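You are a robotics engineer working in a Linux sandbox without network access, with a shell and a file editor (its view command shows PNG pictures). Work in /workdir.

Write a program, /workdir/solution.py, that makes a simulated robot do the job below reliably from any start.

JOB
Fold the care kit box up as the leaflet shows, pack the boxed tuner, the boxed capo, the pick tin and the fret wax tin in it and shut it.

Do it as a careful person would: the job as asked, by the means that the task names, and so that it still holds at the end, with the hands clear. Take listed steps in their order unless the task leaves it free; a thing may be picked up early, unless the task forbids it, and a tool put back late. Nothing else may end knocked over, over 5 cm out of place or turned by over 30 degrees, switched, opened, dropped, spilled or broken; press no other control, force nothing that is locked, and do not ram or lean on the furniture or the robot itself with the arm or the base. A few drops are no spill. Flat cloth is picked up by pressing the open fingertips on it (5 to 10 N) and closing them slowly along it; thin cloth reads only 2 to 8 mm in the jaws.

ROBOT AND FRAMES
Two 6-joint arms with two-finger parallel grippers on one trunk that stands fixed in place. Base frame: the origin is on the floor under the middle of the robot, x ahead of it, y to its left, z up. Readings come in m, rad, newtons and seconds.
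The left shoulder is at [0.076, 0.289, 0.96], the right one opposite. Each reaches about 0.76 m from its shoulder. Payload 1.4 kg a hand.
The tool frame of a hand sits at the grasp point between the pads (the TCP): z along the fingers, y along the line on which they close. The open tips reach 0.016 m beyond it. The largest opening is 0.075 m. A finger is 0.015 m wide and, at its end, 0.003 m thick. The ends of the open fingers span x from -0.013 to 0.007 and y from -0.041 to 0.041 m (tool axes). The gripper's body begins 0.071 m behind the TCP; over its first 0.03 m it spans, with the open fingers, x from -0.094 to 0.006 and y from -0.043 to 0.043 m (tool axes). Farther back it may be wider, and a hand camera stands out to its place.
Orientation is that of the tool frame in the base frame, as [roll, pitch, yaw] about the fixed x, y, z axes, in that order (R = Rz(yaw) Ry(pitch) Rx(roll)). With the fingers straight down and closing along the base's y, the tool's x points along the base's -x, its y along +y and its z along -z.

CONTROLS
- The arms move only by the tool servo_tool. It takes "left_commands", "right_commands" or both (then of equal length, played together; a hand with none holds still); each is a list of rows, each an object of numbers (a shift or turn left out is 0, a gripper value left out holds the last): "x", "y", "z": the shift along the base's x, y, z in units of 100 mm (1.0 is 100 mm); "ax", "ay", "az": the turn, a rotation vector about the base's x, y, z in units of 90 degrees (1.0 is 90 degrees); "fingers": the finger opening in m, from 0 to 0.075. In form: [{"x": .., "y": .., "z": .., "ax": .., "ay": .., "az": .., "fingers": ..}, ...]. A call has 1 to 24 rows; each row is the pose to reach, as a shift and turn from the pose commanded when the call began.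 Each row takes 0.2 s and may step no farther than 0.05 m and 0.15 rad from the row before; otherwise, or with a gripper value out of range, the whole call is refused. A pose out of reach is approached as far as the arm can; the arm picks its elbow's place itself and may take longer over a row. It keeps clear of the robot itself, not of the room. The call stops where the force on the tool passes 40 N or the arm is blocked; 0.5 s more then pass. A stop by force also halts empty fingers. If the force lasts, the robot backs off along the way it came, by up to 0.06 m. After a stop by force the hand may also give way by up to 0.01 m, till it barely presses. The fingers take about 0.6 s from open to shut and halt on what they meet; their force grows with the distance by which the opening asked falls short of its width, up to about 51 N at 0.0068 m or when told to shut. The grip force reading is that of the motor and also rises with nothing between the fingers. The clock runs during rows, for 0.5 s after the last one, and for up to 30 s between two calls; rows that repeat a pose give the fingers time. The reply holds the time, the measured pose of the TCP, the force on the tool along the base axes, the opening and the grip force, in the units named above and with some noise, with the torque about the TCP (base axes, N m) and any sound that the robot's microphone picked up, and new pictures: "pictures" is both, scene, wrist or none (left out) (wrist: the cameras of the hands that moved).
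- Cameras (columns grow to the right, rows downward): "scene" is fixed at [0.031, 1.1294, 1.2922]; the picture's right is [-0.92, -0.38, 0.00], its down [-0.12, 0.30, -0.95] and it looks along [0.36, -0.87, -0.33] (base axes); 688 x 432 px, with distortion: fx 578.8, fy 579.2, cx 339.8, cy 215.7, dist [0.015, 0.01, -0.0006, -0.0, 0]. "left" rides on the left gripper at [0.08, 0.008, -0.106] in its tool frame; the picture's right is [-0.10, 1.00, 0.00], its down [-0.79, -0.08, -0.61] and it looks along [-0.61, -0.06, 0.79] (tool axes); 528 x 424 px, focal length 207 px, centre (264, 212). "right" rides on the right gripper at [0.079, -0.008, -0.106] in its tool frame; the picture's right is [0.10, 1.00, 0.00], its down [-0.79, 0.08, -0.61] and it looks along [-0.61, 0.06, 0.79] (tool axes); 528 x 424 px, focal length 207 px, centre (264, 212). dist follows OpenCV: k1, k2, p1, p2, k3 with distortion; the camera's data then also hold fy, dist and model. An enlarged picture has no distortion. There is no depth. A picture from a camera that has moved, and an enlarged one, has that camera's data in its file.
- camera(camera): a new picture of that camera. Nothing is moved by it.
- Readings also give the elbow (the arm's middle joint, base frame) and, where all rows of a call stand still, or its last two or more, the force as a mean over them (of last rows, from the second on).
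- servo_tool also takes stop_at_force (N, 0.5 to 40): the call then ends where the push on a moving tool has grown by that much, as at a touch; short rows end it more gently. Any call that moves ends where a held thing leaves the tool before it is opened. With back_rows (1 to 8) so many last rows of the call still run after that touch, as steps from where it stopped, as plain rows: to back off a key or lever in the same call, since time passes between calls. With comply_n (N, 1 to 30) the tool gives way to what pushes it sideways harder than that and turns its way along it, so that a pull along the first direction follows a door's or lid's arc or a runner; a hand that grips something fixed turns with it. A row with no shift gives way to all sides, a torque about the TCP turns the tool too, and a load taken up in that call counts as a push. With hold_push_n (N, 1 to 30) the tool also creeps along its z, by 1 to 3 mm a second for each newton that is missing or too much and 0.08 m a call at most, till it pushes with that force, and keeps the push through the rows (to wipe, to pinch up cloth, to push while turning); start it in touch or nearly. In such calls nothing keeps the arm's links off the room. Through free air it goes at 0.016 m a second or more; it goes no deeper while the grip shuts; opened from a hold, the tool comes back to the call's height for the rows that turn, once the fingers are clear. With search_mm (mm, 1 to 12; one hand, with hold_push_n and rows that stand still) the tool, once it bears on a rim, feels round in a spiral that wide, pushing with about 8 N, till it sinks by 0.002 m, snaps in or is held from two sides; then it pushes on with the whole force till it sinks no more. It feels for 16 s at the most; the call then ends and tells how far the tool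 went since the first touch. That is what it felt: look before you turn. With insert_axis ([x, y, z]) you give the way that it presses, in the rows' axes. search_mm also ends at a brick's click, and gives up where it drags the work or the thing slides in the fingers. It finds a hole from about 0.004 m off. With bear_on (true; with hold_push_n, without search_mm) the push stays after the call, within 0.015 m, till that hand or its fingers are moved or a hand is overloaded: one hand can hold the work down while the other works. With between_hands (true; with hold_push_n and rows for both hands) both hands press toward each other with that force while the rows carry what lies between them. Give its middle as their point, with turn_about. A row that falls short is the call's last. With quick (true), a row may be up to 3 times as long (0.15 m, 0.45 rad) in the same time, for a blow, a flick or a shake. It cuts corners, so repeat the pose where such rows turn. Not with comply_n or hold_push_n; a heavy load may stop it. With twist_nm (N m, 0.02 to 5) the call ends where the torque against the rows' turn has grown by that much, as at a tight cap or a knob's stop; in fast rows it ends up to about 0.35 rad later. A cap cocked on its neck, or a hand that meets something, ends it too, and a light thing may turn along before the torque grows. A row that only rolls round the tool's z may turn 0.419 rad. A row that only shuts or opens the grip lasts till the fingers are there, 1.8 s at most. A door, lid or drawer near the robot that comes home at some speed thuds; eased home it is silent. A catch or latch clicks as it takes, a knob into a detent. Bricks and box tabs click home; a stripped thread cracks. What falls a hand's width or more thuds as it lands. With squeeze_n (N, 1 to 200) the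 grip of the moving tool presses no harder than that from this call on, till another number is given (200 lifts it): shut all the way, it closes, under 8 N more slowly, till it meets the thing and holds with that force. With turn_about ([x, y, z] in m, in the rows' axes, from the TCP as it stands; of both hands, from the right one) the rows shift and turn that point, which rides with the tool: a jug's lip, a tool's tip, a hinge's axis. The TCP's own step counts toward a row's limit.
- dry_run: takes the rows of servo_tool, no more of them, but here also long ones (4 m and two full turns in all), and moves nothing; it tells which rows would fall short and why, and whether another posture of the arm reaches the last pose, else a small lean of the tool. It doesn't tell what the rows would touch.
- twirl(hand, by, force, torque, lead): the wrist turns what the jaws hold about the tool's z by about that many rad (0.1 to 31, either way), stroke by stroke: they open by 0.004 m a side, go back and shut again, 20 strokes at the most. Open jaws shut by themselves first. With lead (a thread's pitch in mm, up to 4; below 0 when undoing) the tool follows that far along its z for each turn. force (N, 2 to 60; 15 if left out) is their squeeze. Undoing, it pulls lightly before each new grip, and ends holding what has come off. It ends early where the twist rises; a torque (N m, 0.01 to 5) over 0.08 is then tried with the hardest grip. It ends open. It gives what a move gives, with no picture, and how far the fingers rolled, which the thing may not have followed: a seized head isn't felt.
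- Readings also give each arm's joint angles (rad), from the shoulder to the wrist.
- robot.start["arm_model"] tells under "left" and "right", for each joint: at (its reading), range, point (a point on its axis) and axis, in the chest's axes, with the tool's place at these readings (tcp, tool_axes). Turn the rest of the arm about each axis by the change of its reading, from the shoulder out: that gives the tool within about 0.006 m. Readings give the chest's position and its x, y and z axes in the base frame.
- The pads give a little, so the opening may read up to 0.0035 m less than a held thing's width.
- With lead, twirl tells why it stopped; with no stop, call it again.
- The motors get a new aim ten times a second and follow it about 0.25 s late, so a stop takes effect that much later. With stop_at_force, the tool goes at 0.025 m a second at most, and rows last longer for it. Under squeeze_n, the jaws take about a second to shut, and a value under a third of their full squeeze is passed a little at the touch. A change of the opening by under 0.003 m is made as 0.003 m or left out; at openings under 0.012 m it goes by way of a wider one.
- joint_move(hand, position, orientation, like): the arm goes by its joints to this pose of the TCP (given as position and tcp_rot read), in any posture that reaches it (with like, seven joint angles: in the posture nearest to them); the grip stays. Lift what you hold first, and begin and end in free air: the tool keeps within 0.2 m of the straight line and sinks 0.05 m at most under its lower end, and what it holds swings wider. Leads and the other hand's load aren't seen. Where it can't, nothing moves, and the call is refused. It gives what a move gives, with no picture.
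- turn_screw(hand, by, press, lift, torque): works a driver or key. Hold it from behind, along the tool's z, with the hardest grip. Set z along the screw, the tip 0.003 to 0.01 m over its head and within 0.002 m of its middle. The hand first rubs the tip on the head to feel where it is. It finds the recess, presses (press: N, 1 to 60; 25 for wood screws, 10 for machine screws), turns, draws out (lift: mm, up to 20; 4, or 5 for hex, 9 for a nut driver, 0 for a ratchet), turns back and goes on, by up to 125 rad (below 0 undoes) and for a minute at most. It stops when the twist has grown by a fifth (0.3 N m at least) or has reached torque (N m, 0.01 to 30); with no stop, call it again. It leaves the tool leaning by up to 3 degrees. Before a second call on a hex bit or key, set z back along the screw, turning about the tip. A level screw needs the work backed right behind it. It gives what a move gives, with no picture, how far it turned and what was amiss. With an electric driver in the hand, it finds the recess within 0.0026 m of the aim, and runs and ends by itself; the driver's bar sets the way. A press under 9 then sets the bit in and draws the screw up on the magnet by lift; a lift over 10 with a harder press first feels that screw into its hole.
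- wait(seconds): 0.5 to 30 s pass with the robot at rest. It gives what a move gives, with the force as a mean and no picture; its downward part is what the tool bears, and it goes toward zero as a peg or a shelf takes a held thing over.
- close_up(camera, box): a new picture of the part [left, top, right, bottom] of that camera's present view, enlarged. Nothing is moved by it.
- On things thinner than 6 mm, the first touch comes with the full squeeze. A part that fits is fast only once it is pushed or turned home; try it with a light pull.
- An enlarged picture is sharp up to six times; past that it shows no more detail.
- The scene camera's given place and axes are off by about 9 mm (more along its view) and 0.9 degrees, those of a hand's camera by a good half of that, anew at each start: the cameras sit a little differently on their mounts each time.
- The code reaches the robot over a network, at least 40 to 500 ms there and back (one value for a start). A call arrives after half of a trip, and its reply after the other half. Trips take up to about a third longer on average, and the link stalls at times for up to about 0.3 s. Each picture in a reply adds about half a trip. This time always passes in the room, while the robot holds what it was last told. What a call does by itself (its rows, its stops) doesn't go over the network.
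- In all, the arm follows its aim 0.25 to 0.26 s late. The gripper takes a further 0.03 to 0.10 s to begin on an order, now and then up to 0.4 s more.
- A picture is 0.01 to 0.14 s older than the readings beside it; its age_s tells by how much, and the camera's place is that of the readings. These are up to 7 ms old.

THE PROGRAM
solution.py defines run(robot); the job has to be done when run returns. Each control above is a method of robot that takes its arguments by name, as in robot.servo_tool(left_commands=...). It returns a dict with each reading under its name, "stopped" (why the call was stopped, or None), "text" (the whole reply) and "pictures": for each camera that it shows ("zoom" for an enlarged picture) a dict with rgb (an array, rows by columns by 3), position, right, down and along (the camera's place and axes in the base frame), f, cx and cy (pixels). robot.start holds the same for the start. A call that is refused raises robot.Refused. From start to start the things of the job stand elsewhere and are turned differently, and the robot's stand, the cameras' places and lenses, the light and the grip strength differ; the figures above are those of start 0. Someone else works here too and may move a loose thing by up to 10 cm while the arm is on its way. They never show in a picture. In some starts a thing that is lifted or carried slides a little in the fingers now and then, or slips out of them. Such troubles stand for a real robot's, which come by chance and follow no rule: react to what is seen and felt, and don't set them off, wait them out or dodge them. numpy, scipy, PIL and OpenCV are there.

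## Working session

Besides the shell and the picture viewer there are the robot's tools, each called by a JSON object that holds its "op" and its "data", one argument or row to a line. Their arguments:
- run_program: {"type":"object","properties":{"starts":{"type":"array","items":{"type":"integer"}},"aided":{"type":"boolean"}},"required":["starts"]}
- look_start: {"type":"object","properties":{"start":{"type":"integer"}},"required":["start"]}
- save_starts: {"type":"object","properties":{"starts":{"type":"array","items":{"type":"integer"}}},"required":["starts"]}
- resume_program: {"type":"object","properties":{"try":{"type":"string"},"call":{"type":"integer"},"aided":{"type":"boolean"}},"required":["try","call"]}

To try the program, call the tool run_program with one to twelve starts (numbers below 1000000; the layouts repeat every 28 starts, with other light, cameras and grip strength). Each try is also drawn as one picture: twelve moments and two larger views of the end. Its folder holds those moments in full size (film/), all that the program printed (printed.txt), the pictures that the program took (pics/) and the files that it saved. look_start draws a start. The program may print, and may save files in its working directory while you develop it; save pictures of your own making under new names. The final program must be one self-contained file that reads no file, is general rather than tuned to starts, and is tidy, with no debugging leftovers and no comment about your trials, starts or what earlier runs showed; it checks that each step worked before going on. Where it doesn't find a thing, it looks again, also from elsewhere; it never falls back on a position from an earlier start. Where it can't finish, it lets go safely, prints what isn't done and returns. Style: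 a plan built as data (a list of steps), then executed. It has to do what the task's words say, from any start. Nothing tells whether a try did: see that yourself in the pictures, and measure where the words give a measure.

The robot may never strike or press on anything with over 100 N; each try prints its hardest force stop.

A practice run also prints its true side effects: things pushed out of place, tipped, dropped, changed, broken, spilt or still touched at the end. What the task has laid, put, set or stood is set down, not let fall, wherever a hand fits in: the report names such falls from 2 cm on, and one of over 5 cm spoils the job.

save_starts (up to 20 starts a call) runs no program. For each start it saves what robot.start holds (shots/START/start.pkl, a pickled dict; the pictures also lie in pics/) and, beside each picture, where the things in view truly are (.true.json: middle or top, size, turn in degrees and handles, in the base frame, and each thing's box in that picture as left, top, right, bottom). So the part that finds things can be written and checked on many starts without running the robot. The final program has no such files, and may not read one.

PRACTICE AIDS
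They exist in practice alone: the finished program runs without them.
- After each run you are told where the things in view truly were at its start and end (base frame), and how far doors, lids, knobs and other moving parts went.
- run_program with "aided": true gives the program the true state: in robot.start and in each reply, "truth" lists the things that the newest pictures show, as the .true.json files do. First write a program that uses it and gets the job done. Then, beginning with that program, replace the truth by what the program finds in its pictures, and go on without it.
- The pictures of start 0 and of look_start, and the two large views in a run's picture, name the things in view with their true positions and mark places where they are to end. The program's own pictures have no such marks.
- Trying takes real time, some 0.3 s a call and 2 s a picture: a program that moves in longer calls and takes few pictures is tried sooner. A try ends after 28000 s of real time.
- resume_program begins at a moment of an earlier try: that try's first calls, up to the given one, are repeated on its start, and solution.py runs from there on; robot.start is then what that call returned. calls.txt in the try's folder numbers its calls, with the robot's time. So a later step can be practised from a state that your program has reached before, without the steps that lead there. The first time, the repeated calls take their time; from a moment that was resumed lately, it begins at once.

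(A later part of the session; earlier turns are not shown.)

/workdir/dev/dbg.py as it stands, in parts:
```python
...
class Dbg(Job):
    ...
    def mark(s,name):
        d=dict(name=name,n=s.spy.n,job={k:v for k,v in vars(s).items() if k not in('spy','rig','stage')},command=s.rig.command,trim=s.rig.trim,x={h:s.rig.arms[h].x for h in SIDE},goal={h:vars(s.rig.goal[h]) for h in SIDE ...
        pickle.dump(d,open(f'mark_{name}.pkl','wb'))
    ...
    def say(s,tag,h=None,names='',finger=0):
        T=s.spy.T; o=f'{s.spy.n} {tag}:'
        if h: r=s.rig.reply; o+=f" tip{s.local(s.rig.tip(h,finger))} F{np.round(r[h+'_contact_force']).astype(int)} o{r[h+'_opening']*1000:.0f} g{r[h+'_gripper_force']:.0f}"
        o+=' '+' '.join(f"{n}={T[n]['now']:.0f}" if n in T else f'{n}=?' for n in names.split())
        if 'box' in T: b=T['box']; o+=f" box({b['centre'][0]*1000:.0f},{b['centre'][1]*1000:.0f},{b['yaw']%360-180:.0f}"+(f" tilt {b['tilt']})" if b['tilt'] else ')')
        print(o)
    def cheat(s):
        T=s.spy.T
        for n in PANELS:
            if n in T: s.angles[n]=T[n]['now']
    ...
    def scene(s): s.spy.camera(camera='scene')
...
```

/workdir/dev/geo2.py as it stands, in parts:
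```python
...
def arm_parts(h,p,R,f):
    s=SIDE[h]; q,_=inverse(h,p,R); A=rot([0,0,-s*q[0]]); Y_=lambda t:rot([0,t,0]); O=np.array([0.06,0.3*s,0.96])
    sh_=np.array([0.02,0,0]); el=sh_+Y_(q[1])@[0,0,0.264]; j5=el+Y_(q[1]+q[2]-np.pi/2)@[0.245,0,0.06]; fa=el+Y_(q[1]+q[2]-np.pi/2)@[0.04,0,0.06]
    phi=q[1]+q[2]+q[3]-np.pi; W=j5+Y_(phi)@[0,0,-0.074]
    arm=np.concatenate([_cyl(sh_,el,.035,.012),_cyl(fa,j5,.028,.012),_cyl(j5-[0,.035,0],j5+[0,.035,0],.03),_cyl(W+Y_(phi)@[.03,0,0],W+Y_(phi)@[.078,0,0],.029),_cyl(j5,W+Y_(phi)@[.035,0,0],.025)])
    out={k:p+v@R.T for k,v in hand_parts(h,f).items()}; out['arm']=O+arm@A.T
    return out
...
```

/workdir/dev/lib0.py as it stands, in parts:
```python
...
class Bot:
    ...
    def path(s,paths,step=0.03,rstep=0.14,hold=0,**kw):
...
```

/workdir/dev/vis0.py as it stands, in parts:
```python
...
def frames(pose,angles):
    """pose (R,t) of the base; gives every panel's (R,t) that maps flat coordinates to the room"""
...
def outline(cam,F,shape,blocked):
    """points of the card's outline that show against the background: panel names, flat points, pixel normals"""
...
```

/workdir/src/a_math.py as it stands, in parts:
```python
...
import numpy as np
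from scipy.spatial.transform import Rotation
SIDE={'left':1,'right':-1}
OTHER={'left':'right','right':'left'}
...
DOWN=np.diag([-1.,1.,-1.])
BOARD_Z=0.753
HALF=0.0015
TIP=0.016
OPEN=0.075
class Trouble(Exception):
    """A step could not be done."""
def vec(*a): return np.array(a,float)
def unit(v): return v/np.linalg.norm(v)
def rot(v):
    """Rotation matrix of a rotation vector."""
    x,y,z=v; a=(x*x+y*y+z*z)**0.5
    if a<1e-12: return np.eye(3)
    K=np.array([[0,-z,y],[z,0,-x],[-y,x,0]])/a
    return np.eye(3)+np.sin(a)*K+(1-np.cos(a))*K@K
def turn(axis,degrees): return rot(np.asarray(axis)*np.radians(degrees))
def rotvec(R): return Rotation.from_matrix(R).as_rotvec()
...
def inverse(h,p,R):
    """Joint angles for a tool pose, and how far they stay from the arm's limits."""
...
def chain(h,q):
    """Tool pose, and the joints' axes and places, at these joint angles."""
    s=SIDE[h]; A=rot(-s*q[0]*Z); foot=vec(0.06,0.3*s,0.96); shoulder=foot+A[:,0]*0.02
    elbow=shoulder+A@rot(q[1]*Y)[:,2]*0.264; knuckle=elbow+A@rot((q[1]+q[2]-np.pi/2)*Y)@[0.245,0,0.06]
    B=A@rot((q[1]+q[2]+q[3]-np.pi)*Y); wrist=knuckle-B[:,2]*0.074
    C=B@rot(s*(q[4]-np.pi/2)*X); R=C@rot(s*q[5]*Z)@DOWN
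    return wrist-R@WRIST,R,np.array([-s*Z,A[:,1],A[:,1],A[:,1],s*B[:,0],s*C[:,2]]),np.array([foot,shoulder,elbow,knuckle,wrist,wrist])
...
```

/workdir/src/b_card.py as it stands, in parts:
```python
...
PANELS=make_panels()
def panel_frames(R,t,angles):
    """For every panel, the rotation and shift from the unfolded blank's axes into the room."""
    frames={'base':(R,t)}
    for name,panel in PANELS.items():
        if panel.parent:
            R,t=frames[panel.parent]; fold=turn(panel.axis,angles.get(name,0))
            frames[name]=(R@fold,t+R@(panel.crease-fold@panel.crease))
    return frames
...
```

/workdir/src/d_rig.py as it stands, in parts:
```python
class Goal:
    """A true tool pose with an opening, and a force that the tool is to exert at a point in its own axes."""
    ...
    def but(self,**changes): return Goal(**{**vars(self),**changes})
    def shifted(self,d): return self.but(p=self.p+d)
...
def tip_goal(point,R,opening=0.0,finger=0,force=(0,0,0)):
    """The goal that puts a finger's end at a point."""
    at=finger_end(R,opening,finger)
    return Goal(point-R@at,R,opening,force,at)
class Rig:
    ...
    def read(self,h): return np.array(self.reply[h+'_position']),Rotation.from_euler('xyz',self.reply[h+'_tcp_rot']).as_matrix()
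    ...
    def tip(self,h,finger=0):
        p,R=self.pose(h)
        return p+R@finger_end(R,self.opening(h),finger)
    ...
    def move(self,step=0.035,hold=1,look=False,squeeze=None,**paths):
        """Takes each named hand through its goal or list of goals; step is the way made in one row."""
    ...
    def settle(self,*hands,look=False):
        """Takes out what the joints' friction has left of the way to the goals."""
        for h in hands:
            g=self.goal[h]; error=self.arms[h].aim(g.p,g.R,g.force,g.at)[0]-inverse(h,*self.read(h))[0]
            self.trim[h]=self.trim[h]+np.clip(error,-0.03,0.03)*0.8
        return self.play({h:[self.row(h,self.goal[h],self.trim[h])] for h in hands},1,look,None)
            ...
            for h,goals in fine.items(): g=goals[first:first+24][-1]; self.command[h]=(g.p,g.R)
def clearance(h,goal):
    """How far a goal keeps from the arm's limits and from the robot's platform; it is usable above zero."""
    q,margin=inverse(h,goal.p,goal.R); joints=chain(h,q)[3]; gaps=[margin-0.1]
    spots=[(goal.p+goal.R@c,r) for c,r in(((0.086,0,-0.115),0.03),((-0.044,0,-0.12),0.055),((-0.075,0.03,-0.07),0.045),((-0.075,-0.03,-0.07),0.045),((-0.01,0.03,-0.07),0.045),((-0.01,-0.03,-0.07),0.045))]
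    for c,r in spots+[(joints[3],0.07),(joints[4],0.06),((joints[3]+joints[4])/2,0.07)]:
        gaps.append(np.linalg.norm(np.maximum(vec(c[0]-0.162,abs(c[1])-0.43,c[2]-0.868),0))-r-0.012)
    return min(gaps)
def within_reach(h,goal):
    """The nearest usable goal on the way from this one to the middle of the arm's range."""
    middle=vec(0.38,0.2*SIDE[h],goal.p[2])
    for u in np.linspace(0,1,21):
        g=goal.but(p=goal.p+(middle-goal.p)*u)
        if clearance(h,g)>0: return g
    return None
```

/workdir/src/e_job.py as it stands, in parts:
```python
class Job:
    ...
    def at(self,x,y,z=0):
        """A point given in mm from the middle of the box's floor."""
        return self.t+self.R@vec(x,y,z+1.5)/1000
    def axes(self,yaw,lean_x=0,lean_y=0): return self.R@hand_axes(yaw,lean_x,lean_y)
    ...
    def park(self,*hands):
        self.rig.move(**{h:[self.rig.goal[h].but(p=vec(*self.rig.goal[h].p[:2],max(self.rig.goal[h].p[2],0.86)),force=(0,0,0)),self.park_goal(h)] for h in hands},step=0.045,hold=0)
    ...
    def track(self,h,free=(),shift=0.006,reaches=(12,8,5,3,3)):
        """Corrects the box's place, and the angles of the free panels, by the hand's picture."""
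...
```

{"op": "resume_program", "data": {
  "try": "030_start10",
  "call": 43,
  "aided": true
}}

```text
start 10: the program ran to its end; ended at 192 s after 31 calls; force stops 0; side effects: care box is still touched; picture: runs/033_start10/film.png
truly, at the start (base frame, m): care kit box middle [0.423, 0.015, 0.754], turned -178.0 degrees; boxed tuner middle [0.451, 0.339, 0.764], turned 111.0 degrees; care kit box inside top [0.423, 0.014, 0.756], turned -178.0 degrees; boxed capo middle [0.307, 0.292, 0.762], turned -53.0 degrees; pick tin middle [0.38, -0.401, 0.761], turned 11.0 degrees; fret wax tin middle [0.298, -0.387, 0.762], turned -26.0 degrees; care kit box right front ear middle [0.309, 0.114, 0.754], turned to -0.0 degrees (shut 90.0, open 0.0); care kit box right lid wing middle [0.329, -0.187, 0.754], turned to 0.0 degrees (shut 90.0, open 0.0); care kit box lid middle [0.429, -0.181, 0.754], turned to 0.0 degrees (shut 90.0, open 0.0); care kit box right back ear middle [0.316, -0.088, 0.754], turned to 0.0 degrees (shut 90.0, open 0.0); care kit box wall top middle [0.419, 0.143, 0.754], turned to -0.0 degrees (shut 90.0, open 0.0); care kit box inner wall middle [0.418, 0.17, 0.754], turned to 0.0 degrees (shut 90.0, open 0.0); care kit box front wall middle [0.42, 0.116, 0.754], turned to -0.0 degrees (shut 90.0, open 0.0); care kit box back wall middle [0.426, -0.085, 0.754], turned to -0.0 degrees (shut 90.0, open 0.0); care kit box lid flap middle [0.432, -0.272, 0.754], turned to 0.0 degrees (shut 90.0, open 0.0); care kit box right side middle [0.313, 0.012, 0.754], turned to 0.0 degrees (shut 90.0, open 0.0)
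truly, at the end (base frame, m): care kit box middle [0.416, 0.017, 0.754], turned -176.0 degrees; boxed tuner middle [0.451, 0.339, 0.764], turned 111.0 degrees; care kit box inside top [0.416, 0.015, 0.756], turned -176.0 degrees; boxed capo middle [0.307, 0.292, 0.762], turned -53.0 degrees; care kit box left side middle [0.504, 0.024, 0.779], turned to 85.9 degrees (shut 90.0, open 0.0); care kit box right back ear middle [0.313, -0.091, 0.755], turned to 0.4 degrees (shut 90.0, open 0.0); care kit box right side middle [0.305, 0.009, 0.755], turned to 0.3 degrees (shut 90.0, open 0.0); care kit box left front ear middle [0.501, 0.126, 0.778], turned to -10.4 degrees (shut 90.0, open 0.0); packing board middle [0.425, -0.031, 0.746], turned -88.0 degrees; care kit box back wall middle [0.423, -0.083, 0.755], turned to 0.3 degrees (shut 90.0, open 0.0); care kit box front wall middle [0.408, 0.117, 0.755], turned to 0.0 degrees (shut 90.0, open 0.0); care kit box left back ear middle [0.516, -0.075, 0.778], turned to -10.4 degrees (shut 90.0, open 0.0); care kit box wall top middle [0.406, 0.145, 0.755], turned to -0.0 degrees (shut 90.0, open 0.0); care kit box right lid wing middle [0.331, -0.189, 0.755], turned to 0.0 degrees (shut 90.0, open 0.0); care kit box lid middle [0.431, -0.179, 0.755], turned to -0.3 degrees (shut 90.0, open 0.0); care kit box right front ear middle [0.298, 0.111, 0.755], turned to 0.0 degrees (shut 90.0, open 0.0)
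truly, parts that move: care kit box right front ear turns from 90 (shut) to 0 (open) degrees: -0 at the start, -0 to -0 on the way, 0 at the end; care kit box right lid wing turns from 90 (shut) to 0 (open) degrees: 0 at the start, 0 to 0 on the way, 0 at the end; care kit box lid turns from 90 (shut) to 0 (open) degrees: 0 at the start, -0.3 to 0 on the way, -0.3 at the end; care kit box right back ear turns from 90 (shut) to 0 (open) degrees: 0 at the start, 0 to 0.4 on the way, 0.4 at the end; care kit box wall top turns from 90 (shut) to 0 (open) degrees: -0 at the start, -0 to -0 on the way, -0 at the end; care kit box inner wall turns from 90 (shut) to 0 (open) degrees: 0 at the start, 0 to 0 on the way, -0 at the end; care kit box front wall turns from 90 (shut) to 0 (open) degrees: -0 at the start, -0 to 0.1 on the way, 0 at the end; care kit box back wall turns from 90 (shut) to 0 (open) degrees: -0 at the start, -0 to 0.3 on the way, 0.3 at the end
0.9790209790209791 [0.4119 0.0178 0.7545] [0.     0.     4.1742]
46 hold: tip[-69.9 -50.5  -3.3] F[-2 -6 27] o0 g42 F=37 box(416,13,4)
48 to90 [88. 35. 38.]: tip[83.  35.2 34.7] F[9 0 1] o39 g1 F=91 FF=0 box(416,13,4)
49 back 0: tip[139.7  33.9  42.5] F[-8  3  0] o39 g0 F=46 FF=0 box(416,13,4)
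51 to90 [88. 35. 38.]: tip[82.5 34.9 34.1] F[ 9 -1  1] o40 g2 F=92 FF=0 box(416,14,4)
53 back 10: tip[133.2  32.9  42.2] F[-8  2  0] o39 g0 F=54 FF=0 box(416,14,4)
55 to90 [88. 35. 38.]: tip[83.7 34.8 34.3] F[ 8 -1 -1] o39 g1 F=91 FF=0 box(416,14,4)
57 back 30: tip[126.5  33.7  43.3] F[-5  2  1] o39 g0 F=54 FF=0 box(415,15,4)
59 to120 [68.8 35.  32.2]: tip[58.7 34.4 23.7] F[8 0 0] o40 g2 F=134 FF=-0 box(416,16,4)
60 back 0: tip[126.8  33.4  42.5] F[-7  3  0] o39 g0 F=69 FF=-1 box(416,16,4)
62 to140 [58.4 35.  24.1]: tip[57.  34.4 21. ] F[0 4 8] o40 g2 F=139 FF=-8 box(416,16,4)
63 back 0: tip[115.9  33.6  42.9] F[-4  2  0] o39 g0 F=75 FF=-1 box(416,16,4)
65 to160 [51.3 35.  12.9]: tip[58.7 34.  17. ] F[ 2  4 18] o39 g2 F=143 FF=-18 box(416,16,4)
66 back 0: tip[112.7  34.7  42.2] F[-6  2  0] o39 g0 F=80 FF=-6 box(416,16,4)
68 to175 [48.8 35.   3.3]: tip[66.1 31.4 11.1] F[ 1  3 20] o39 g1 F=144 FF=-22 box(416,16,4)
69 back 0: tip[110.   31.8  41.4] F[-2  1  0] o39 g0 F=82 FF=-7 box(416,16,4)
71 to175 [48.8 35.   3.3]: tip[66.1 31.1  9.9] F[ 2  3 19] o39 g1 F=144 FF=-23 box(416,17,4)
73 back 10: tip[105.8  34.4  43. ] F[-5  1  0] o39 g0 F=86 FF=-10 box(416,17,4)
```

```bash
cd /workdir; cat > /tmp/patch.py <<'P'
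s=open('src/d_rig.py').read()
i=s.index('def clearance(h,goal):'); j=s.index('def within_reach')
s=s[:i]+'''def finger_balls():
    """Balls (x, y beyond the pad, z, radius) that fill one finger."""
    balls=[]
    for up in np.arange(0.0015,0.07,0.007):
        back=np.interp(up,[0,0.02,0.055,0.07],[-0.011,-0.027,-0.06,-0.09]); r=np.interp(up,[0,0.028,0.065],[0.0015,0.0036,0.01])
        balls+=[(x,r,TIP-up,r) for x in np.linspace(back+r,0.005-r,int((0.005-back)/(0.006+r))+1)]
    return np.array(balls)
FINGER=finger_balls()
PALM=np.array([(x,y,-0.073,0.017) for x in(-0.08,-0.056,-0.032,-0.008) for y in(-0.03,0,0.03)]+[(-0.044,0,z,0.03) for z in(-0.1,-0.125,-0.15,-0.175)]+[(0.086,0,-0.115,0.026)]+[(x,0,-0.115,0.012) for x in(0,0.02,0.04,0.06)])
def arm_balls(h,goal):
    """Balls (place and radius) that fill an arm, the fingers' first, and how far the joints stay from their limits."""
    q,margin=inverse(h,goal.p,goal.R); _,_,axes,(_,shoulder,elbow,knuckle,wrist,_)=chain(h,q)
    hand=np.concatenate([FINGER*[1,s,1,1]+[0,s*goal.opening/2,0,0] for s in(1,-1)]+[PALM]); hand[:,:3]=hand[:,:3]@goal.R.T+goal.p
    motor=axes[4]*SIDE[h]; fore=elbow+rot(axes[1]*0.75)@rot(-axes[1]*0.75)@(knuckle-elbow)*0.2
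    rods=((shoulder,elbow,0.04,8),(fore,knuckle,0.04,8),(knuckle-axes[3]*0.02,knuckle+axes[3]*0.02,0.034,2),(wrist+motor*0.035,wrist+motor*0.066,0.033,2),(knuckle,wrist+motor*0.035,0.027,3))
    return np.concatenate([hand]+[np.c_[np.linspace(a,b,n),np.full(n,r)] for a,b,r,n in rods]),margin
def platform_gap(balls):
    beyond=np.maximum(np.c_[balls[:,0]-0.162,np.abs(balls[:,1])-0.43,balls[:,2]-0.868],0)
    return np.min(np.linalg.norm(beyond,axis=1)-balls[:,3])
def ball_gap(a,b): return np.min(cdist(a[:,:3],b[:,:3])-a[:,3:]-b[:,3])
def card_gap(balls,frames,skip=()):
    gaps=[1]
    for name,(R,t) in frames.items():
        if name not in skip:
            local=(balls[:,:3]-t)@R; outline=PANELS[name].outline
            gaps.append(np.min(np.linalg.norm(local-np.clip(local,outline.min(0),outline.max(0)),axis=1)-balls[:,3])-HALF)
    return min(gaps)
def clearance(h,goal):
    """How far a goal keeps from the arm's limits and from the robot's platform; it is usable above zero."""
    balls,margin=arm_balls(h,goal)
    return min(margin-0.1,platform_gap(balls)-0.03)
'''+s[j:]
s=s.replace("fore=elbow+rot(axes[1]*0.75)@rot(-axes[1]*0.75)@(knuckle-elbow)*0.2","fore=elbow+rot(-axes[1]*0.74)@(knuckle-elbow)*0.28")
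open('src/d_rig.py','w').write(s)
s=open('src/a_math.py').read()
s=s.replace("from scipy.spatial.transform","from scipy.spatial.distance import cdist\nfrom scipy.spatial.transform")
open('src/a_math.py','w').write(s)
P
python3 /tmp/patch.py
cat > /tmp/t.py <<'P'
import glob,time
for f in sorted(glob.glob('src/*.py'))+['dev/geo2.py']: exec(open(f).read())
E=lambda r:Rotation.from_euler('xyz',r).as_matrix()
L=(vec(0.4967, 0.0463, 0.8123),E([3.04, 0.457, 1.567]),0.06); Rr=(vec(0.375, -0.036, 0.7699),E([-3.106, 0.475, -1.442]),0)
t=time.time()
a=arm_balls('left',Goal(*L))[0]; b=arm_balls('right',Goal(*Rr))[0]; print(len(a),ball_gap(a,b),time.time()-t)
P=arm_parts('left',*L)
for k,v in P.items(): d=(cdist(v,a[:,:3])-a[:,3]).min(1); print(k,d.max().round(4),np.percentile(d,90).round(4))
print(platform_gap(arm_balls('left',Goal(vec(0.2744, 0.1037, 0.7631),E([2.444, 0.234, 1.499]),0))[0]))
P
python3 /tmp/t.py
```

```text
134 0.020345423827465126 0.0011990070343017578
f+ 0.0135 0.003
f- 0.0135 0.003
body 0.0142 0.0021
cam 0.0023 -0.0006
arm 0.0005 -0.0013
-0.007143939026453782
```

```bash
cd /workdir; python3 - <<'P'
s=open('src/d_rig.py').read()
s=s.replace("balls[:,2]-0.868],0)","np.abs(balls[:,2]-0.839)-0.029],0)")
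open('src/d_rig.py','w').write(s)
P
cat > dev/f_fold.py <<'P'
def cos(a): return np.cos(np.radians(a))
def sin(a): return np.sin(np.radians(a))
class Swing:
    """The plane in which a flap turns, so many mm along its crease."""
    def __init__(self,frames,name,along):
        panel=PANELS[name]; R,t=frames[panel.parent]
        self.origin=t+R@(panel.crease+np.abs(panel.axis)*along/1000); self.out,self.up,self.axis=R@panel.outward,R[:,2],R@panel.axis
    def ray(self,angle): return self.out*cos(angle)+self.up*sin(angle)
    def way(self,angle): return self.ray(angle+90)
    def back(self,angle,radius): return self.origin+self.ray(angle)*radius-self.way(angle)*HALF
def jaws_along(direction,finger):
    """Fingers down, with this finger on the side to which the direction points."""
    y=unit(direction*[1,1,0])*finger
    return np.array([np.cross(y,-Z),y,-Z]).T
def backed(goal,distance): return goal.but(p=goal.p-goal.R[:,2]*distance,force=(0,0,0))
class Folder(Dbg):
    def frames(self,**angles): return panel_frames(self.R,self.t,{**self.angles,**angles})
    def holds(self,h,spots,avoid):
        """Ways for a hand to press on one of the spots, the best first; avoid lists the card's shapes meanwhile."""
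        s=SIDE[h]; out=[]
        for rank,(name,x,y) in enumerate(spots):
            R,t=self.frames()[name]; point=t+R@vec(x/1000,y/1000,HALF)
            for yaw in(-90,-45,0,45,90):
                for lean_x in(-20,0,15):
                    for lean_y in(0,15,30,42):
                        goal=tip_goal(point,self.axes(-s*yaw,lean_x,s*lean_y),force=-Z*24); balls,margin=arm_balls(h,goal)
                        room=min(margin-0.12,platform_gap(balls)-0.028)
                        if room>0:
                            room=min(card_gap(balls,f,[name]) if False else card_gap(balls[balls[:,2]>point[2]+0.008],f) for f in avoid)
                            if room>0.004: out.append((rank*4+np.hypot(lean_x,lean_y)/3-min(room,0.012)*1000,goal,balls))
        return sorted(out,key=lambda c:c[0])
    def pair(self,works,spots,avoid):
        """The best of the ways to work (cost, hand, goals), with a hold for the other hand that keeps clear of it."""
        holds={}; best=None
        for cost,h,goals,extra in sorted(works,key=lambda w:w[0]):
            if best and cost>best[0]+12: break
            arms=[arm_balls(h,g) for g in goals]
            if min(min(m-0.12,platform_gap(b)-0.028) for b,m in arms)<0: continue
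            if h not in holds: holds[h]=self.holds(OTHER[h],spots,avoid)
            swept=np.concatenate([b for b,_ in arms])
            for price,hold,balls in holds[h]:
                if ball_gap(swept,balls)>0.033:
                    if best is None or cost+price<best[0]: best=(cost+price,h,hold,extra)
                    break
        if best is None: raise Trouble('no way for the two hands to reach')
        return best[1:]
    def travel(self,h,goal,look=False):
        """Takes a hand up, across and down to the goal."""
        rig=self.rig; here=rig.goal[h]; high=max(0.86,min(here.p[2],0.9),goal.p[2])
        def lifted(g): return g.but(p=vec(*g.p[:2],max(g.p[2],high)),force=(0,0,0))
        rig.move(**{h:[lifted(here),lifted(goal),goal]},step=0.04,look=look)
    def press(self,h,hold):
        self.travel(h,hold.but(force=(0,0,0)).shifted(Z*0.008)); self.rig.move(**{h:hold},step=0.008,hold=0)
    def raise_flap(self,name,width,crease,alongs,spots,top,rest=0,dwell=8):
        rig=self.rig; works=[]
        def route(s,R,finger):
            def on_edge(a,up,push):
                force=s.way(a)*(0.017*crease*a/width+0.3)-s.ray(a)*push
                return tip_goal(s.back(a,width)-Z*up,R,0.06,finger,force)
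            def on_face(a):
                r=width-0.011
                return tip_goal(s.back(a,r),R,0.06,finger,s.way(a)*(0.015*crease*a/r))
            def beside(a,z): return tip_goal((s.back(a,width)+s.out*0.006)*[1,1,0]+Z*z,R,0.06,finger)
            first=[beside(0,BOARD_Z).but(force=-Z*6),on_edge(0,0,0).but(force=-Z*5-s.out*9)]+[on_edge(a,0,8) for a in(3,8,13,18)]
            a0=max(rest,8); up=min(width*sin(a0)-0.001,0.012)
            second=[beside(a0,s.back(a0,width)[2]-up)]+[on_edge(a,np.interp(a,(a0+20,70),(up,0.011)),np.interp(a,(25,55),(7,0))) for a in np.arange(a0,90,8)]+[on_face(a) for a in np.linspace(95,top,6)]
            return beside(0,BOARD_Z+0.008),first,second
        for rank,(h,along) in enumerate(alongs):
            s=Swing(self.frames(),name,along)
            for finger in(1,-1):
                for lean in(0,12,-12,22,-22,32,-32):
                    R=turn(s.axis,-7)@turn(s.out,lean)@jaws_along(s.out,finger); r=route(s,R,finger)
                    works.append((rank*3+abs(lean)/2,h,[backed(r[0],0.05),r[0],r[2][5],r[2][-1]],(r,finger,lean)))
        h,hold,((over,first,second),finger,lean)=self.pair(works,spots,[self.frames(**{name:a}) for a in(rest,90,top)])
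        print(name,h,finger,lean,'hold',self.local(hold.p),np.degrees(rotvec(hold.R@DOWN)).round())
        self.park(h); self.press(OTHER[h],hold); self.travel(h,over); rig.settle(h); self.say('over',h,name,finger)
        if rest<7:
            rig.move(**{h:first[:2]},step=0.006,hold=0); self.say('touch',h,name,finger)
            rig.move(**{h:first[2:]},step=0.006,hold=12,look=True); self.say('first',h,name,finger)
            rig.move(**{h:[first[-1].but(force=(0,0,0),p=second[0].p+Z*0.006),second[0]]},step=0.008,hold=0,look=True); self.say('rest',h,name,finger)
        rig.move(**{h:second[:6]},step=0.008,hold=0,look=True); self.say('mid',h,name,finger)
        rig.move(**{h:second[6:]},step=0.012,hold=0,look=True); self.say('top',h,name,finger)
        rig.robot.wait(seconds=dwell)
        rig.move(**{h:second[:-7:-1]+[second[-6].but(force=(0,0,0)).shifted(Z*0.04)]},look=True); self.say('free',h,name,finger)
        self.cheat(); print(self.track(h),self.t)
        self.park(h); self.park(OTHER[h])
P
cat > dev/e26.py <<'P'
def run(robot):
    j=Folder(robot); rig=j.rig
    j.travel('left',tip_goal(j.at(20,40,110),j.axes(-90,0,10),OPEN),look=True); print(j.track('left'),j.t)
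    j.raise_flap('F',0.048,0.147,[('left',35),('right',-35)],[('base',-55,-50),('base',-55,50),('base',-30,-55),('base',-30,55)],130); j.mark('F')
    j.raise_flap('N',0.048,0.147,[('left',35),('right',-35)],[('base',45,-50),('base',45,50),('base',25,-55),('base',25,55)],130); j.mark('N')
    j.scene()
P
sed -i 's#dev/dbg.py dev/#dev/dbg.py dev/f_fold.py dev/#' mk; ./mk e26 024 cal
```

```text
resume 024_start10 call 15
```

{"op": "resume_program", "data": {
  "try": "024_start10",
  "call": 15,
  "aided": true
}}

```text
start 10: the program ran to its end; ended at 130 s after 30 calls; force stops 0; side effects: none; picture: runs/034_start10/film.png
truly, at the start (base frame, m): care kit box middle [0.423, 0.015, 0.754], turned -178.0 degrees; boxed tuner middle [0.451, 0.339, 0.764], turned 111.0 degrees; care kit box inside top [0.423, 0.014, 0.756], turned -178.0 degrees; boxed capo middle [0.307, 0.292, 0.762], turned -53.0 degrees; pick tin middle [0.38, -0.401, 0.761], turned 11.0 degrees; fret wax tin middle [0.298, -0.387, 0.762], turned -26.0 degrees; care kit box right front ear middle [0.309, 0.114, 0.754], turned to -0.0 degrees (shut 90.0, open 0.0); care kit box right lid wing middle [0.329, -0.187, 0.754], turned to 0.0 degrees (shut 90.0, open 0.0); care kit box lid middle [0.429, -0.181, 0.754], turned to 0.0 degrees (shut 90.0, open 0.0); care kit box right back ear middle [0.316, -0.088, 0.754], turned to 0.0 degrees (shut 90.0, open 0.0); care kit box wall top middle [0.419, 0.143, 0.754], turned to -0.0 degrees (shut 90.0, open 0.0); care kit box inner wall middle [0.418, 0.17, 0.754], turned to 0.0 degrees (shut 90.0, open 0.0); care kit box front wall middle [0.42, 0.116, 0.754], turned to -0.0 degrees (shut 90.0, open 0.0); care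 kit box back wall middle [0.426, -0.085, 0.754], turned to -0.0 degrees (shut 90.0, open 0.0); care kit box lid flap middle [0.432, -0.272, 0.754], turned to 0.0 degrees (shut 90.0, open 0.0); care kit box right side middle [0.313, 0.012, 0.754], turned to 0.0 degrees (shut 90.0, open 0.0)
truly, at the end (base frame, m): care kit box middle [0.422, 0.019, 0.754], turned -178.0 degrees; boxed tuner middle [0.451, 0.339, 0.764], turned 111.0 degrees; care kit box inside top [0.422, 0.017, 0.756], turned -178.0 degrees; boxed capo middle [0.307, 0.292, 0.762], turned -53.0 degrees; pick tin middle [0.379, -0.401, 0.761], turned 11.0 degrees; fret wax tin middle [0.298, -0.387, 0.762], turned -26.0 degrees; care kit box lid flap middle [0.434, -0.268, 0.754], turned to 0.0 degrees (shut 90.0, open 0.0); care kit box right lid wing middle [0.33, -0.185, 0.755], turned to 0.0 degrees (shut 90.0, open 0.0); care kit box inner wall middle [0.415, 0.174, 0.755], turned to -0.0 degrees (shut 90.0, open 0.0); care kit box lid middle [0.43, -0.177, 0.755], turned to -0.0 degrees (shut 90.0, open 0.0); care kit box wall top middle [0.417, 0.147, 0.755], turned to -0.0 degrees (shut 90.0, open 0.0); care kit box right front ear middle [0.307, 0.116, 0.755], turned to -0.0 degrees (shut 90.0, open 0.0); care kit box front wall middle [0.418, 0.119, 0.755], turned to 0.0 degrees (shut 90.0, open 0.0); care kit box left lid wing middle [0.53, -0.176, 0.755], turned to 0.0 degrees (shut 90.0, open 0.0); care kit box right back ear middle [0.316, -0.086, 0.755], turned to 0.9 degrees (shut 90.0, open 0.0); care kit box left front ear middle [0.528, 0.126, 0.755], turned to 0.0 degrees (shut 90.0, open 0.0)
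truly, parts that move: care kit box right front ear turns from 90 (shut) to 0 (open) degrees: -0 at the start, -0 to -0 on the way, -0 at the end; care kit box right lid wing turns from 90 (shut) to 0 (open) degrees: 0 at the start, 0 to 0 on the way, 0 at the end; care kit box lid turns from 90 (shut) to 0 (open) degrees: 0 at the start, -0.4 to 0 on the way, -0 at the end; care kit box right back ear turns from 90 (shut) to 0 (open) degrees: 0 at the start, 0 to 0.9 on the way, 0.9 at the end; care kit box wall top turns from 90 (shut) to 0 (open) degrees: -0 at the start, -0 to -0 on the way, -0 at the end; care kit box inner wall turns from 90 (shut) to 0 (open) degrees: 0 at the start, 0 to 0 on the way, -0 at the end; care kit box front wall turns from 90 (shut) to 0 (open) degrees: -0 at the start, -0 to 0.1 on the way, 0 at the end; care kit box back wall turns from 90 (shut) to 0 (open) degrees: -0 at the start, -0 to 0.4 on the way, 0 at the end
0.9416666666666667 [0.4161 0.0203 0.7545]
F left 1 -32 hold [-60.6 -48.8  16.9] [ 14.   6. -42.]
21 over: tip[140.8  35.1   6.8] F[-4  2  2] o60 g0 F=0 box(423,16,2)
22 touch: tip[136.7  32.   -4.2] F[ 8  1 11] o60 g2 F=0 box(423,16,2)
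23 first: tip[133.3  36.5   3. ] F[11  0 -3] o60 g3 F=6 box(421,17,3)
24 rest: tip[137.8  35.9  -0.7] F[-7  2  2] o60 g0 F=0 box(421,17,3)
25 mid: tip[109.4  36.9  13.2] F[ 6 -2 -1] o60 g0 F=-0 box(419,19,4)
26 top: tip[34.4 42.  15.6] F[ 6 -2 -2] o60 g0 F=-0 box(419,19,4)
28 free: tip[83.3 34.4 72.5] F[ 0 -1 -2] o60 g0 F=0 box(420,19,4)
0.9722222222222222 [0.4143 0.0238 0.7545]
N left -1 0 hold [ 49.5 -51.   17.3] [ 10.  35. -83.]
35 over: tip[-140.3   34.7    5. ] F[-2  2  1] o60 g0 N=0 box(420,18,4)
36 touch: tip[-134.6   38.7   -2. ] F[-10   1   3] o60 g3 N=0 box(420,18,4)
37 first: tip[-110.3   34.    11.4] F[ 1 -2 -2] o60 g0 N=0 box(421,19,3)
38 rest: tip[-138.4   36.2   -0.9] F[0 1 3] o60 g0 N=0 box(421,19,3)
39 mid: tip[-110.7   33.6   19.5] F[ 0 -1 -2] o60 g0 N=0 box(422,20,3)
40 top: tip[-48.1  34.3  27.2] F[-4  3  2] o60 g0 N=0 box(422,21,3)
42 free: tip[-83.7  36.1  71.6] F[ 2 -1 -3] o60 g0 N=0 box(421,21,3)
0.8979591836734694 [0.412  0.0241 0.7545]
```

```bash
cd /workdir; cat > dev/e27.py <<'P'
def run(robot):
    j=Folder(robot); rig=j.rig; h='left'; name='N'; width=0.048; finger=-1
    j.travel('left',tip_goal(j.at(20,40,110),j.axes(-90,0,10),OPEN),look=True); print(j.track('left'),j.t)
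    j.press('right',tip_goal(j.at(45,-50),j.axes(45,0,-30),force=-Z*24))
    for tilt,push,down in ((-7,8,12),(-4,12,12),(-20,8,12)):
        s=Swing(j.frames(),name,35); R=turn(s.axis,tilt)@jaws_along(s.out,finger)
        def G(p,F=(0,0,0)): return tip_goal(p,R,0.06,finger,F)
        j.travel(h,G(s.back(0,width+0.006)+Z*0.008)); rig.settle(h)
        rig.move(left=G(s.back(0,width+0.005),-Z*down),step=0.006,hold=0); j.say('down',h,name,finger)
        rig.move(left=G(s.back(0,width),-Z*down-s.out*(push+4)),step=0.006,hold=0); j.say('in',h,name,finger)
        for a in (0,2,5,9,13,17,21,25):
            rig.move(left=G(s.back(a,width),s.way(a)*(0.05*a+0.3)-s.ray(a)*push),step=0.006,hold=0,look=True); j.say(f'a{a}',h,name,finger)
            if j.local(rig.tip(h,finger))[0]>-122: break
        rig.move(left=G(s.back(a,width+0.012)),look=True); j.say('off',h,name,finger); j.cheat(); j.track(h)
P
./mk e27 024 cal
```

```text
resume 024_start10 call 15
```

{"op": "resume_program", "data": {
  "try": "024_start10",
  "call": 15,
  "aided": true
}}

```text
start 10: the program ran to its end; ended at 86 s after 36 calls; force stops 0; side effects: care box is still touched; picture: runs/035_start10/film.png
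truly, at the start (base frame, m): care kit box middle [0.423, 0.015, 0.754], turned -178.0 degrees; boxed tuner middle [0.451, 0.339, 0.764], turned 111.0 degrees; care kit box inside top [0.423, 0.014, 0.756], turned -178.0 degrees; boxed capo middle [0.307, 0.292, 0.762], turned -53.0 degrees; pick tin middle [0.38, -0.401, 0.761], turned 11.0 degrees; fret wax tin middle [0.298, -0.387, 0.762], turned -26.0 degrees; care kit box right front ear middle [0.309, 0.114, 0.754], turned to -0.0 degrees (shut 90.0, open 0.0); care kit box right lid wing middle [0.329, -0.187, 0.754], turned to 0.0 degrees (shut 90.0, open 0.0); care kit box lid middle [0.429, -0.181, 0.754], turned to 0.0 degrees (shut 90.0, open 0.0); care kit box right back ear middle [0.316, -0.088, 0.754], turned to 0.0 degrees (shut 90.0, open 0.0); care kit box wall top middle [0.419, 0.143, 0.754], turned to -0.0 degrees (shut 90.0, open 0.0); care kit box inner wall middle [0.418, 0.17, 0.754], turned to 0.0 degrees (shut 90.0, open 0.0); care kit box front wall middle [0.42, 0.116, 0.754], turned to -0.0 degrees (shut 90.0, open 0.0); care kit box back wall middle [0.426, -0.085, 0.754], turned to -0.0 degrees (shut 90.0, open 0.0); care kit box lid flap middle [0.432, -0.272, 0.754], turned to 0.0 degrees (shut 90.0, open 0.0); care kit box right side middle [0.313, 0.012, 0.754], turned to 0.0 degrees (shut 90.0, open 0.0)
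truly, at the end (base frame, m): care kit box middle [0.429, 0.019, 0.754], turned 179.0 degrees; boxed tuner middle [0.451, 0.339, 0.764], turned 111.0 degrees; care kit box inside top [0.429, 0.017, 0.756], turned 179.0 degrees; boxed capo middle [0.307, 0.292, 0.762], turned -53.0 degrees; fret wax tin middle [0.298, -0.387, 0.762], turned -26.0 degrees; care kit box right side middle [0.318, 0.021, 0.755], turned to 1.0 degrees (shut 90.0, open 0.0); packing board middle [0.425, -0.031, 0.746], turned -88.0 degrees; care kit box back wall middle [0.428, -0.082, 0.754], turned to 0.2 degrees (shut 90.0, open 0.0); care kit box right front ear middle [0.32, 0.123, 0.755], turned to -0.0 degrees (shut 90.0, open 0.0); care kit box left back ear middle [0.538, -0.082, 0.755], turned to 0.6 degrees (shut 90.0, open 0.0); care kit box left side middle [0.54, 0.018, 0.755], turned to 0.2 degrees (shut 90.0, open 0.0); care kit box right back ear middle [0.317, -0.08, 0.755], turned to 0.3 degrees (shut 90.0, open 0.0); care kit box front wall middle [0.43, 0.12, 0.755], turned to 0.0 degrees (shut 90.0, open 0.0); care kit box lid middle [0.426, -0.177, 0.755], turned to -0.2 degrees (shut 90.0, open 0.0); care kit box left lid wing middle [0.527, -0.181, 0.755], turned to 0.0 degrees (shut 90.0, open 0.0); care kit box wall top middle [0.431, 0.147, 0.755], turned to -0.0 degrees (shut 90.0, open 0.0)
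truly, parts that move: care kit box right front ear turns from 90 (shut) to 0 (open) degrees: -0 at the start, -0 to -0 on the way, -0 at the end; care kit box right lid wing turns from 90 (shut) to 0 (open) degrees: 0 at the start, 0 to 0 on the way, 0 at the end; care kit box lid turns from 90 (shut) to 0 (open) degrees: 0 at the start, -0.2 to 0 on the way, -0.2 at the end; care kit box right back ear turns from 90 (shut) to 0 (open) degrees: 0 at the start, 0 to 0.3 on the way, 0.3 at the end; care kit box wall top turns from 90 (shut) to 0 (open) degrees: -0 at the start, -0 to -0 on the way, -0 at the end; care kit box inner wall turns from 90 (shut) to 0 (open) degrees: 0 at the start, 0 to 0 on the way, 0 at the end; care kit box front wall turns from 90 (shut) to 0 (open) degrees: -0 at the start, -0 to -0 on the way, 0 at the end; care kit box back wall turns from 90 (shut) to 0 (open) degrees: -0 at the start, -0 to 0.2 on the way, 0.2 at the end
0.9416666666666667 [0.4161 0.0203 0.7545]
21 down: tip[-142.1   35.8   -2.9] F[-2 -1 15] o60 g0 N=0 box(423,15,2)
22 in: tip[-133.6   39.1   -2.8] F[-11   1  12] o60 g3 N=0 box(423,15,2)
23 a0: tip[-132.    37.6   -1.7] F[-8  0  1] o60 g3 N=0 box(423,15,2)
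24 a2: tip[-131.7   37.8   -1.4] F[-5 -2 -2] o60 g3 N=0 box(423,16,2)
25 a5: tip[-131.5   37.8   -1.1] F[-6  0 -3] o60 g2 N=1 box(424,16,2)
26 a9: tip[-131.6   37.8    1.2] F[-4 -1 -5] o60 g2 N=4 box(424,16,2)
27 a13: tip[-131.1   38.     3.5] F[-4  0 -5] o60 g3 N=6 box(424,16,2)
28 a17: tip[-116.2   34.1   10.8] F[ 2 -1 -2] o60 g0 N=0 box(424,16,1)
29 off: tip[-143.3   36.5   14.4] F[ 0  0 -2] o60 g0 N=0 box(424,16,1)
32 down: tip[-141.3   35.6   -2.9] F[-2  0 14] o60 g0 N=0 box(424,16,1)
33 in: tip[-132.6   40.3   -2.1] F[-14   2   8] o61 g6 N=0 box(424,16,1)
34 a0: tip[-130.4   39.7   -0.3] F[-10   3  -1] o60 g4 N=1 box(425,17,1)
35 a2: tip[-129.1   40.9    0.5] F[-7  1 -2] o60 g4 N=2 box(426,17,1)
36 a5: tip[-128.6   41.2    0.3] F[-6 -1 -4] o60 g3 N=2 box(426,18,0)
37 a9: tip[-128.    41.6    3.4] F[-6 -1 -5] o60 g3 N=6 box(427,18,0)
38 a13: tip[-127.1   42.     5.7] F[-7  0 -6] o60 g3 N=9 box(427,18,0)
39 a17: tip[-125.6   42.8    9.5] F[-7  0 -6] o60 g4 N=12 box(428,18,0)
40 a21: tip[-98.1  33.   13.8] F[-1 -1 -2] o60 g0 N=0 box(428,19,0)
41 off: tip[-141.7   35.2   16.8] F[ 3 -3 -2] o60 g0 N=0 box(428,19,0)
44 down: tip[-143.4   35.2   -2.8] F[-4  1 21] o60 g0 N=0 box(428,19,0)
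45 in: tip[-132.4   38.1   -1.5] F[-9  1 11] o60 g2 N=0 box(428,19,0)
46 a0: tip[-131.1   37.6   -1.3] F[-7 -3  1] o60 g2 N=0 box(428,19,0)
47 a2: tip[-130.4   38.    -1. ] F[-7 -2 -2] o60 g3 N=0 box(429,19,-1)
48 a5: tip[-130.6   37.9    0.4] F[-5 -2 -4] o60 g2 N=2 box(429,19,-1)
49 a9: tip[-130.5   38.2    3. ] F[-4  0 -5] o60 g2 N=4 box(429,19,-1)
50 a13: tip[-115.5   34.2   11.4] F[ 0 -2 -2] o60 g0 N=1 box(429,19,-1)
51 off: tip[-144.1   34.    10.6] F[ 2 -4 -3] o60 g0 N=1 box(429,19,-1)
```

```bash
cd /workdir; python3 - <<'P'
s=open('dev/f_fold.py').read()
i=s.index('    def raise_flap(')
s=s[:i]+'''    def alone(self,works):
        """The best of the ways to work (cost, hand, goals) that one hand can reach."""
        for cost,h,goals,extra in sorted(works,key=lambda w:w[0]):
            if all(min(m-0.12,platform_gap(b)-0.028)>0 for b,m in(arm_balls(h,g) for g in goals)): return h,extra
        raise Trouble('out of reach')
    def stances(self,name,alongs):
        """Hands, swings, outer fingers and hand axes for working on a flap, with their costs."""
        for rank,(h,along) in enumerate(alongs):
            s=Swing(self.frames(),name,along)
            for finger in(1,-1):
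                for lean in(0,12,-12,22,-22,32,-32):
                    yield rank*3+abs(lean)/2,h,s,finger,turn(s.out,lean)@jaws_along(s.out,finger)
    def pry(self,name,width,alongs,rest=0):
        """Starts a flat flap: one finger bears on the card, the other grips the flap's edge, and the hand rocks."""
        rig=self.rig
        def stand(s,R,finger,tilt,opening,press,span=0.068,above=0):
            return tip_goal(s.origin+s.out*(width-span)+Z*(HALF+above),turn(s.axis,tilt)@R,opening,-finger,-Z*press)
        works=[(cost,h,[stand(s,R,f,-2.5,OPEN,0,above=0.04),stand(s,R,f,-2.5,OPEN,0),stand(s,R,f,25,0.065,0)],(s,R,f)) for cost,h,s,f,R in self.stances(name,alongs)]
        h,(s,R,finger)=self.alone(works); print(name,h,finger,np.degrees(rotvec(R@DOWN)).round())
        self.park(OTHER[h]); self.travel(h,stand(s,R,finger,-2.5,OPEN,0,above=0.006)); rig.settle(h)
        span=0.068; inner=span-width
        for top in(14,25):
            rig.move(**{h:stand(s,R,finger,-2.5,OPEN,25)},step=0.008,hold=0)
            rig.move(**{h:stand(s,R,finger,-2.5,span,25).but(opening=0)},squeeze=14,hold=3); self.say('grip',h,name,-finger)
            rig.move(**{h:[stand(s,R,finger,t,inner*cos(t)+width*cos(t*0.6),25).but(opening=0) for t in np.linspace(2,top,6)]},hold=0,look=True); self.say('tilt',h,name,-finger)
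            rig.move(**{h:rig.goal[h]},hold=12,look=True); self.say('held',h,name,-finger)
            rig.move(**{h:stand(s,R,finger,top,OPEN,20)},hold=0,squeeze=200,look=True); self.say('open',h,name,-finger)
        rig.move(**{h:[stand(s,R,finger,top,OPEN,0,above=0.003),stand(s,R,finger,0,OPEN,0,above=0.06)]},look=True); self.cheat(); print(self.track(h),self.t); self.say('up',h,name)
    def fold_over(self,name,width,crease,alongs,spots,top,dwell=8):
        """Pushes a started flap over its crease while the other hand holds the card down."""
        rig=self.rig; rest=self.angles[name]
        def route(s,R,finger):
            R=turn(s.axis,-7)@R
            def on_edge(a):
                force=s.way(a)*(0.017*crease*(a-rest/2)/width+0.3)-s.ray(a)*np.interp(a,(30,55),(5,0))
                return tip_goal(s.back(a,width)-Z*min(0.012,width*sin(rest)-0.002),R,0.06,finger,force)
            def on_face(a):
                r=width-0.011
                return tip_goal(s.back(a,r),R,0.06,finger,s.way(a)*(0.013*crease*a/r))
            beside=on_edge(rest).but(force=(0,0,0)).shifted(s.out*0.007)
            return [beside.shifted(Z*0.035),beside]+[on_edge(a) for a in np.linspace(rest,85,8)]+[on_face(a) for a in np.linspace(95,top,6)]
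        works=[(cost,h,[r[0],r[1],r[9],r[-1]],(r,f)) for cost,h,s,f,R in self.stances(name,alongs) for r in[route(s,R,f)]]
        h,hold,(path,finger)=self.pair(works,spots,[self.frames(**{name:a}) for a in(rest,90,top)])
        print(name,h,finger,'hold',self.local(hold.p),np.degrees(rotvec(hold.R@DOWN)).round())
        self.travel(h,path[0]); self.press(OTHER[h],hold)
        rig.move(**{h:path[1:7]},step=0.008,hold=0,look=True); self.say('mid',h,name,finger)
        rig.move(**{h:path[7:]},step=0.012,hold=0,look=True); self.say('top',h,name,finger)
        rig.robot.wait(seconds=dwell)
        rig.move(**{h:path[:-7:-1]+[path[-7].but(force=(0,0,0)).shifted(Z*0.04)]},look=True); self.say('free',h,name,finger)
        self.cheat(); print(self.track(h),self.t)
        self.park(OTHER[h])
'''
open('dev/f_fold.py','w').write(s)
P
cat > dev/e26.py <<'P'
def run(robot):
    j=Folder(robot); rig=j.rig
    j.travel('left',tip_goal(j.at(20,40,110),j.axes(-90,0,10),OPEN),look=True); print(j.track('left'),j.t)
    A=[('left',35),('right',-35)]
    j.pry('F',0.048,A); j.mark('Fp')
    j.fold_over('F',0.048,0.147,A,[('base',-55,-50),('base',-55,50),('base',-30,-55),('base',-30,55)],132); j.mark('F')
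    j.pry('N',0.048,A); j.mark('Np')
    j.fold_over('N',0.048,0.147,A,[('base',45,-50),('base',45,50),('base',25,-55),('base',25,55)],132); j.mark('N')
    j.scene()
P
./mk e26 024 cal
```

```text
resume 024_start10 call 15
```

{"op": "resume_program", "data": {
  "try": "024_start10",
  "call": 15,
  "aided": true
}}

```text
start 10: the program crashed; ended at 69 s after 15 calls; force stops 0; side effects: none; picture: runs/036_start10/film.png
truly, at the start (base frame, m): care kit box middle [0.423, 0.015, 0.754], turned -178.0 degrees; boxed tuner middle [0.451, 0.339, 0.764], turned 111.0 degrees; care kit box inside top [0.423, 0.014, 0.756], turned -178.0 degrees; boxed capo middle [0.307, 0.292, 0.762], turned -53.0 degrees; pick tin middle [0.38, -0.401, 0.761], turned 11.0 degrees; fret wax tin middle [0.298, -0.387, 0.762], turned -26.0 degrees; care kit box right front ear middle [0.309, 0.114, 0.754], turned to -0.0 degrees (shut 90.0, open 0.0); care kit box right lid wing middle [0.329, -0.187, 0.754], turned to 0.0 degrees (shut 90.0, open 0.0); care kit box lid middle [0.429, -0.181, 0.754], turned to 0.0 degrees (shut 90.0, open 0.0); care kit box right back ear middle [0.316, -0.088, 0.754], turned to 0.0 degrees (shut 90.0, open 0.0); care kit box wall top middle [0.419, 0.143, 0.754], turned to -0.0 degrees (shut 90.0, open 0.0); care kit box inner wall middle [0.418, 0.17, 0.754], turned to 0.0 degrees (shut 90.0, open 0.0); care kit box front wall middle [0.42, 0.116, 0.754], turned to -0.0 degrees (shut 90.0, open 0.0); care kit box back wall middle [0.426, -0.085, 0.754], turned to -0.0 degrees (shut 90.0, open 0.0); care kit box lid flap middle [0.432, -0.272, 0.754], turned to 0.0 degrees (shut 90.0, open 0.0); care kit box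 right side middle [0.313, 0.012, 0.754], turned to 0.0 degrees (shut 90.0, open 0.0)
truly, at the end (base frame, m): care kit box middle [0.432, 0.016, 0.754], turned -179.0 degrees; boxed tuner middle [0.451, 0.339, 0.764], turned 111.0 degrees; care kit box inside top [0.432, 0.014, 0.756], turned -179.0 degrees; boxed capo middle [0.307, 0.292, 0.762], turned -53.0 degrees; pick tin middle [0.38, -0.401, 0.761], turned 11.0 degrees; fret wax tin middle [0.298, -0.387, 0.762], turned -26.0 degrees; care kit box left side middle [0.543, 0.018, 0.755], turned to 0.9 degrees (shut 90.0, open 0.0); care kit box left front ear middle [0.54, 0.121, 0.755], turned to 0.1 degrees (shut 90.0, open 0.0); care kit box front wall middle [0.43, 0.117, 0.755], turned to 0.0 degrees (shut 90.0, open 0.0); care kit box wall top middle [0.429, 0.144, 0.755], turned to -0.0 degrees (shut 90.0, open 0.0); packing board middle [0.425, -0.031, 0.746], turned -88.0 degrees; care kit box left back ear middle [0.545, -0.082, 0.755], turned to 0.1 degrees (shut 90.0, open 0.0); care kit box inner wall middle [0.429, 0.171, 0.755], turned to -0.0 degrees (shut 90.0, open 0.0); care kit box back wall middle [0.434, -0.085, 0.754], turned to -0.0 degrees (shut 90.0, open 0.0); care kit box right side middle [0.321, 0.014, 0.755], turned to 0.0 degrees (shut 90.0, open 0.0); care kit box right front ear middle [0.319, 0.116, 0.755], turned to 0.0 degrees (shut 90.0, open 0.0)
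truly, parts that move: care kit box right front ear turns from 90 (shut) to 0 (open) degrees: -0 at the start, -0 to -0 on the way, 0 at the end; care kit box right lid wing turns from 90 (shut) to 0 (open) degrees: 0 at the start, 0 to 0 on the way, 0 at the end; care kit box lid turns from 90 (shut) to 0 (open) degrees: 0 at the start, 0 to 0 on the way, 0 at the end; care kit box right back ear turns from 90 (shut) to 0 (open) degrees: 0 at the start, 0 to 0.1 on the way, 0.1 at the end; care kit box wall top turns from 90 (shut) to 0 (open) degrees: -0 at the start, -0 to -0 on the way, -0 at the end; care kit box inner wall turns from 90 (shut) to 0 (open) degrees: 0 at the start, 0 to 0 on the way, -0 at the end; care kit box front wall turns from 90 (shut) to 0 (open) degrees: -0 at the start, -0 to 0.1 on the way, 0 at the end; care kit box back wall turns from 90 (shut) to 0 (open) degrees: -0 at the start, -0 to 0.1 on the way, -0 at the end
0.9512195121951219 [0.416  0.0197 0.7545]
F left 1 [-17. -18. -86.]
21 grip: tip[66.  38.3 -2.4] F[ 2  0 28] o69 g12 F=0 box(424,15,2)
22 tilt: tip[65.3 37.8 -3.2] F[-3  2 28] o55 g0 F=0 box(425,15,2)
23 held: tip[74.6 40.7 -2.2] F[-9  0 29] o0 g44 F=0 box(429,16,1)
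24 open: tip[72.9 36.3 -1.2] F[ 0  1 23] o74 g0 F=0 box(429,15,2)
26 grip: tip[72.5 37.5 -1.8] F[ 3  0 27] o67 g16 F=0 box(429,15,2)
27 tilt: tip[71.7 36.  -2. ] F[-8  3 34] o43 g0 F=1 box(430,15,1)
28 held: tip[81.6 38.2 -0.9] F[-7  1 22] o0 g18 F=1 box(435,16,1)
29 open: tip[80.2 34.  -0.2] F[-1  3 18] o74 g0 F=1 box(435,16,1)
0.9403973509933775 [0.4245 0.0211 0.7545]
30 up: tip[98.4 34.6 61.4] F[-7  2 -1] o75 g0 F=1 box(432,16,1)
F left -1 hold [-60.6 -48.8  16.9] [ 14.   6. -43.]
Traceback (most recent call last):
  File "solution.py", line 582, in run
    j.fold_over('F',0.048,0.147,A,[('base',-55,-50),('base',-55,50),('base',-30,-55),('base',-30,55)],132); j.mark('F')
    ~~~~~~~~~~~^^^^^^^^^^^^^^^^^^^^^^^^^^^^^^^^^^^^^^^^^^^^^^^^^^^^^^^^^^^^^^^^^^^^^^^^^^^^^^^^^^^^^^^^^^^
  File "solution.py", line 570, in fold_over
    self.travel(h,path[0]); self.press(OTHER[h],hold)
    ~~~~~~~~~~~^^^^^^^^^^^
  File "solution.py", line 523, in travel
    rig.move(**{h:[lifted(here),lifted(goal),goal]},step=0.04,look=look)
    ~~~~~~~~^^^^^^^^^^^^^^^^^^^^^^^^^^^^^^^^^^^^^^^^^^^^^^^^^^^^^^^^^^^^
  File "solution.py", line 323, in move
    rows[h].append(self.row(h,a.toward(b,j/n),self.trim[h]))
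                   ~~~~~~~~^^^^^^^^^^^^^^^^^^^^^^^^^^^^^^^^
  File "solution.py", line 312, in row
    if margin<0: raise Trouble(f'the {h} hand cannot reach {goal.p.round(3)}')
                 ^^^^^^^^^^^^^^^^^^^^^^^^^^^^^^^^^^^^^^^^^^^^^^^^^^^^^^^^^^^^^
<run_path>.Trouble: the left hand cannot reach [0.525 0.061 0.86 ]
```

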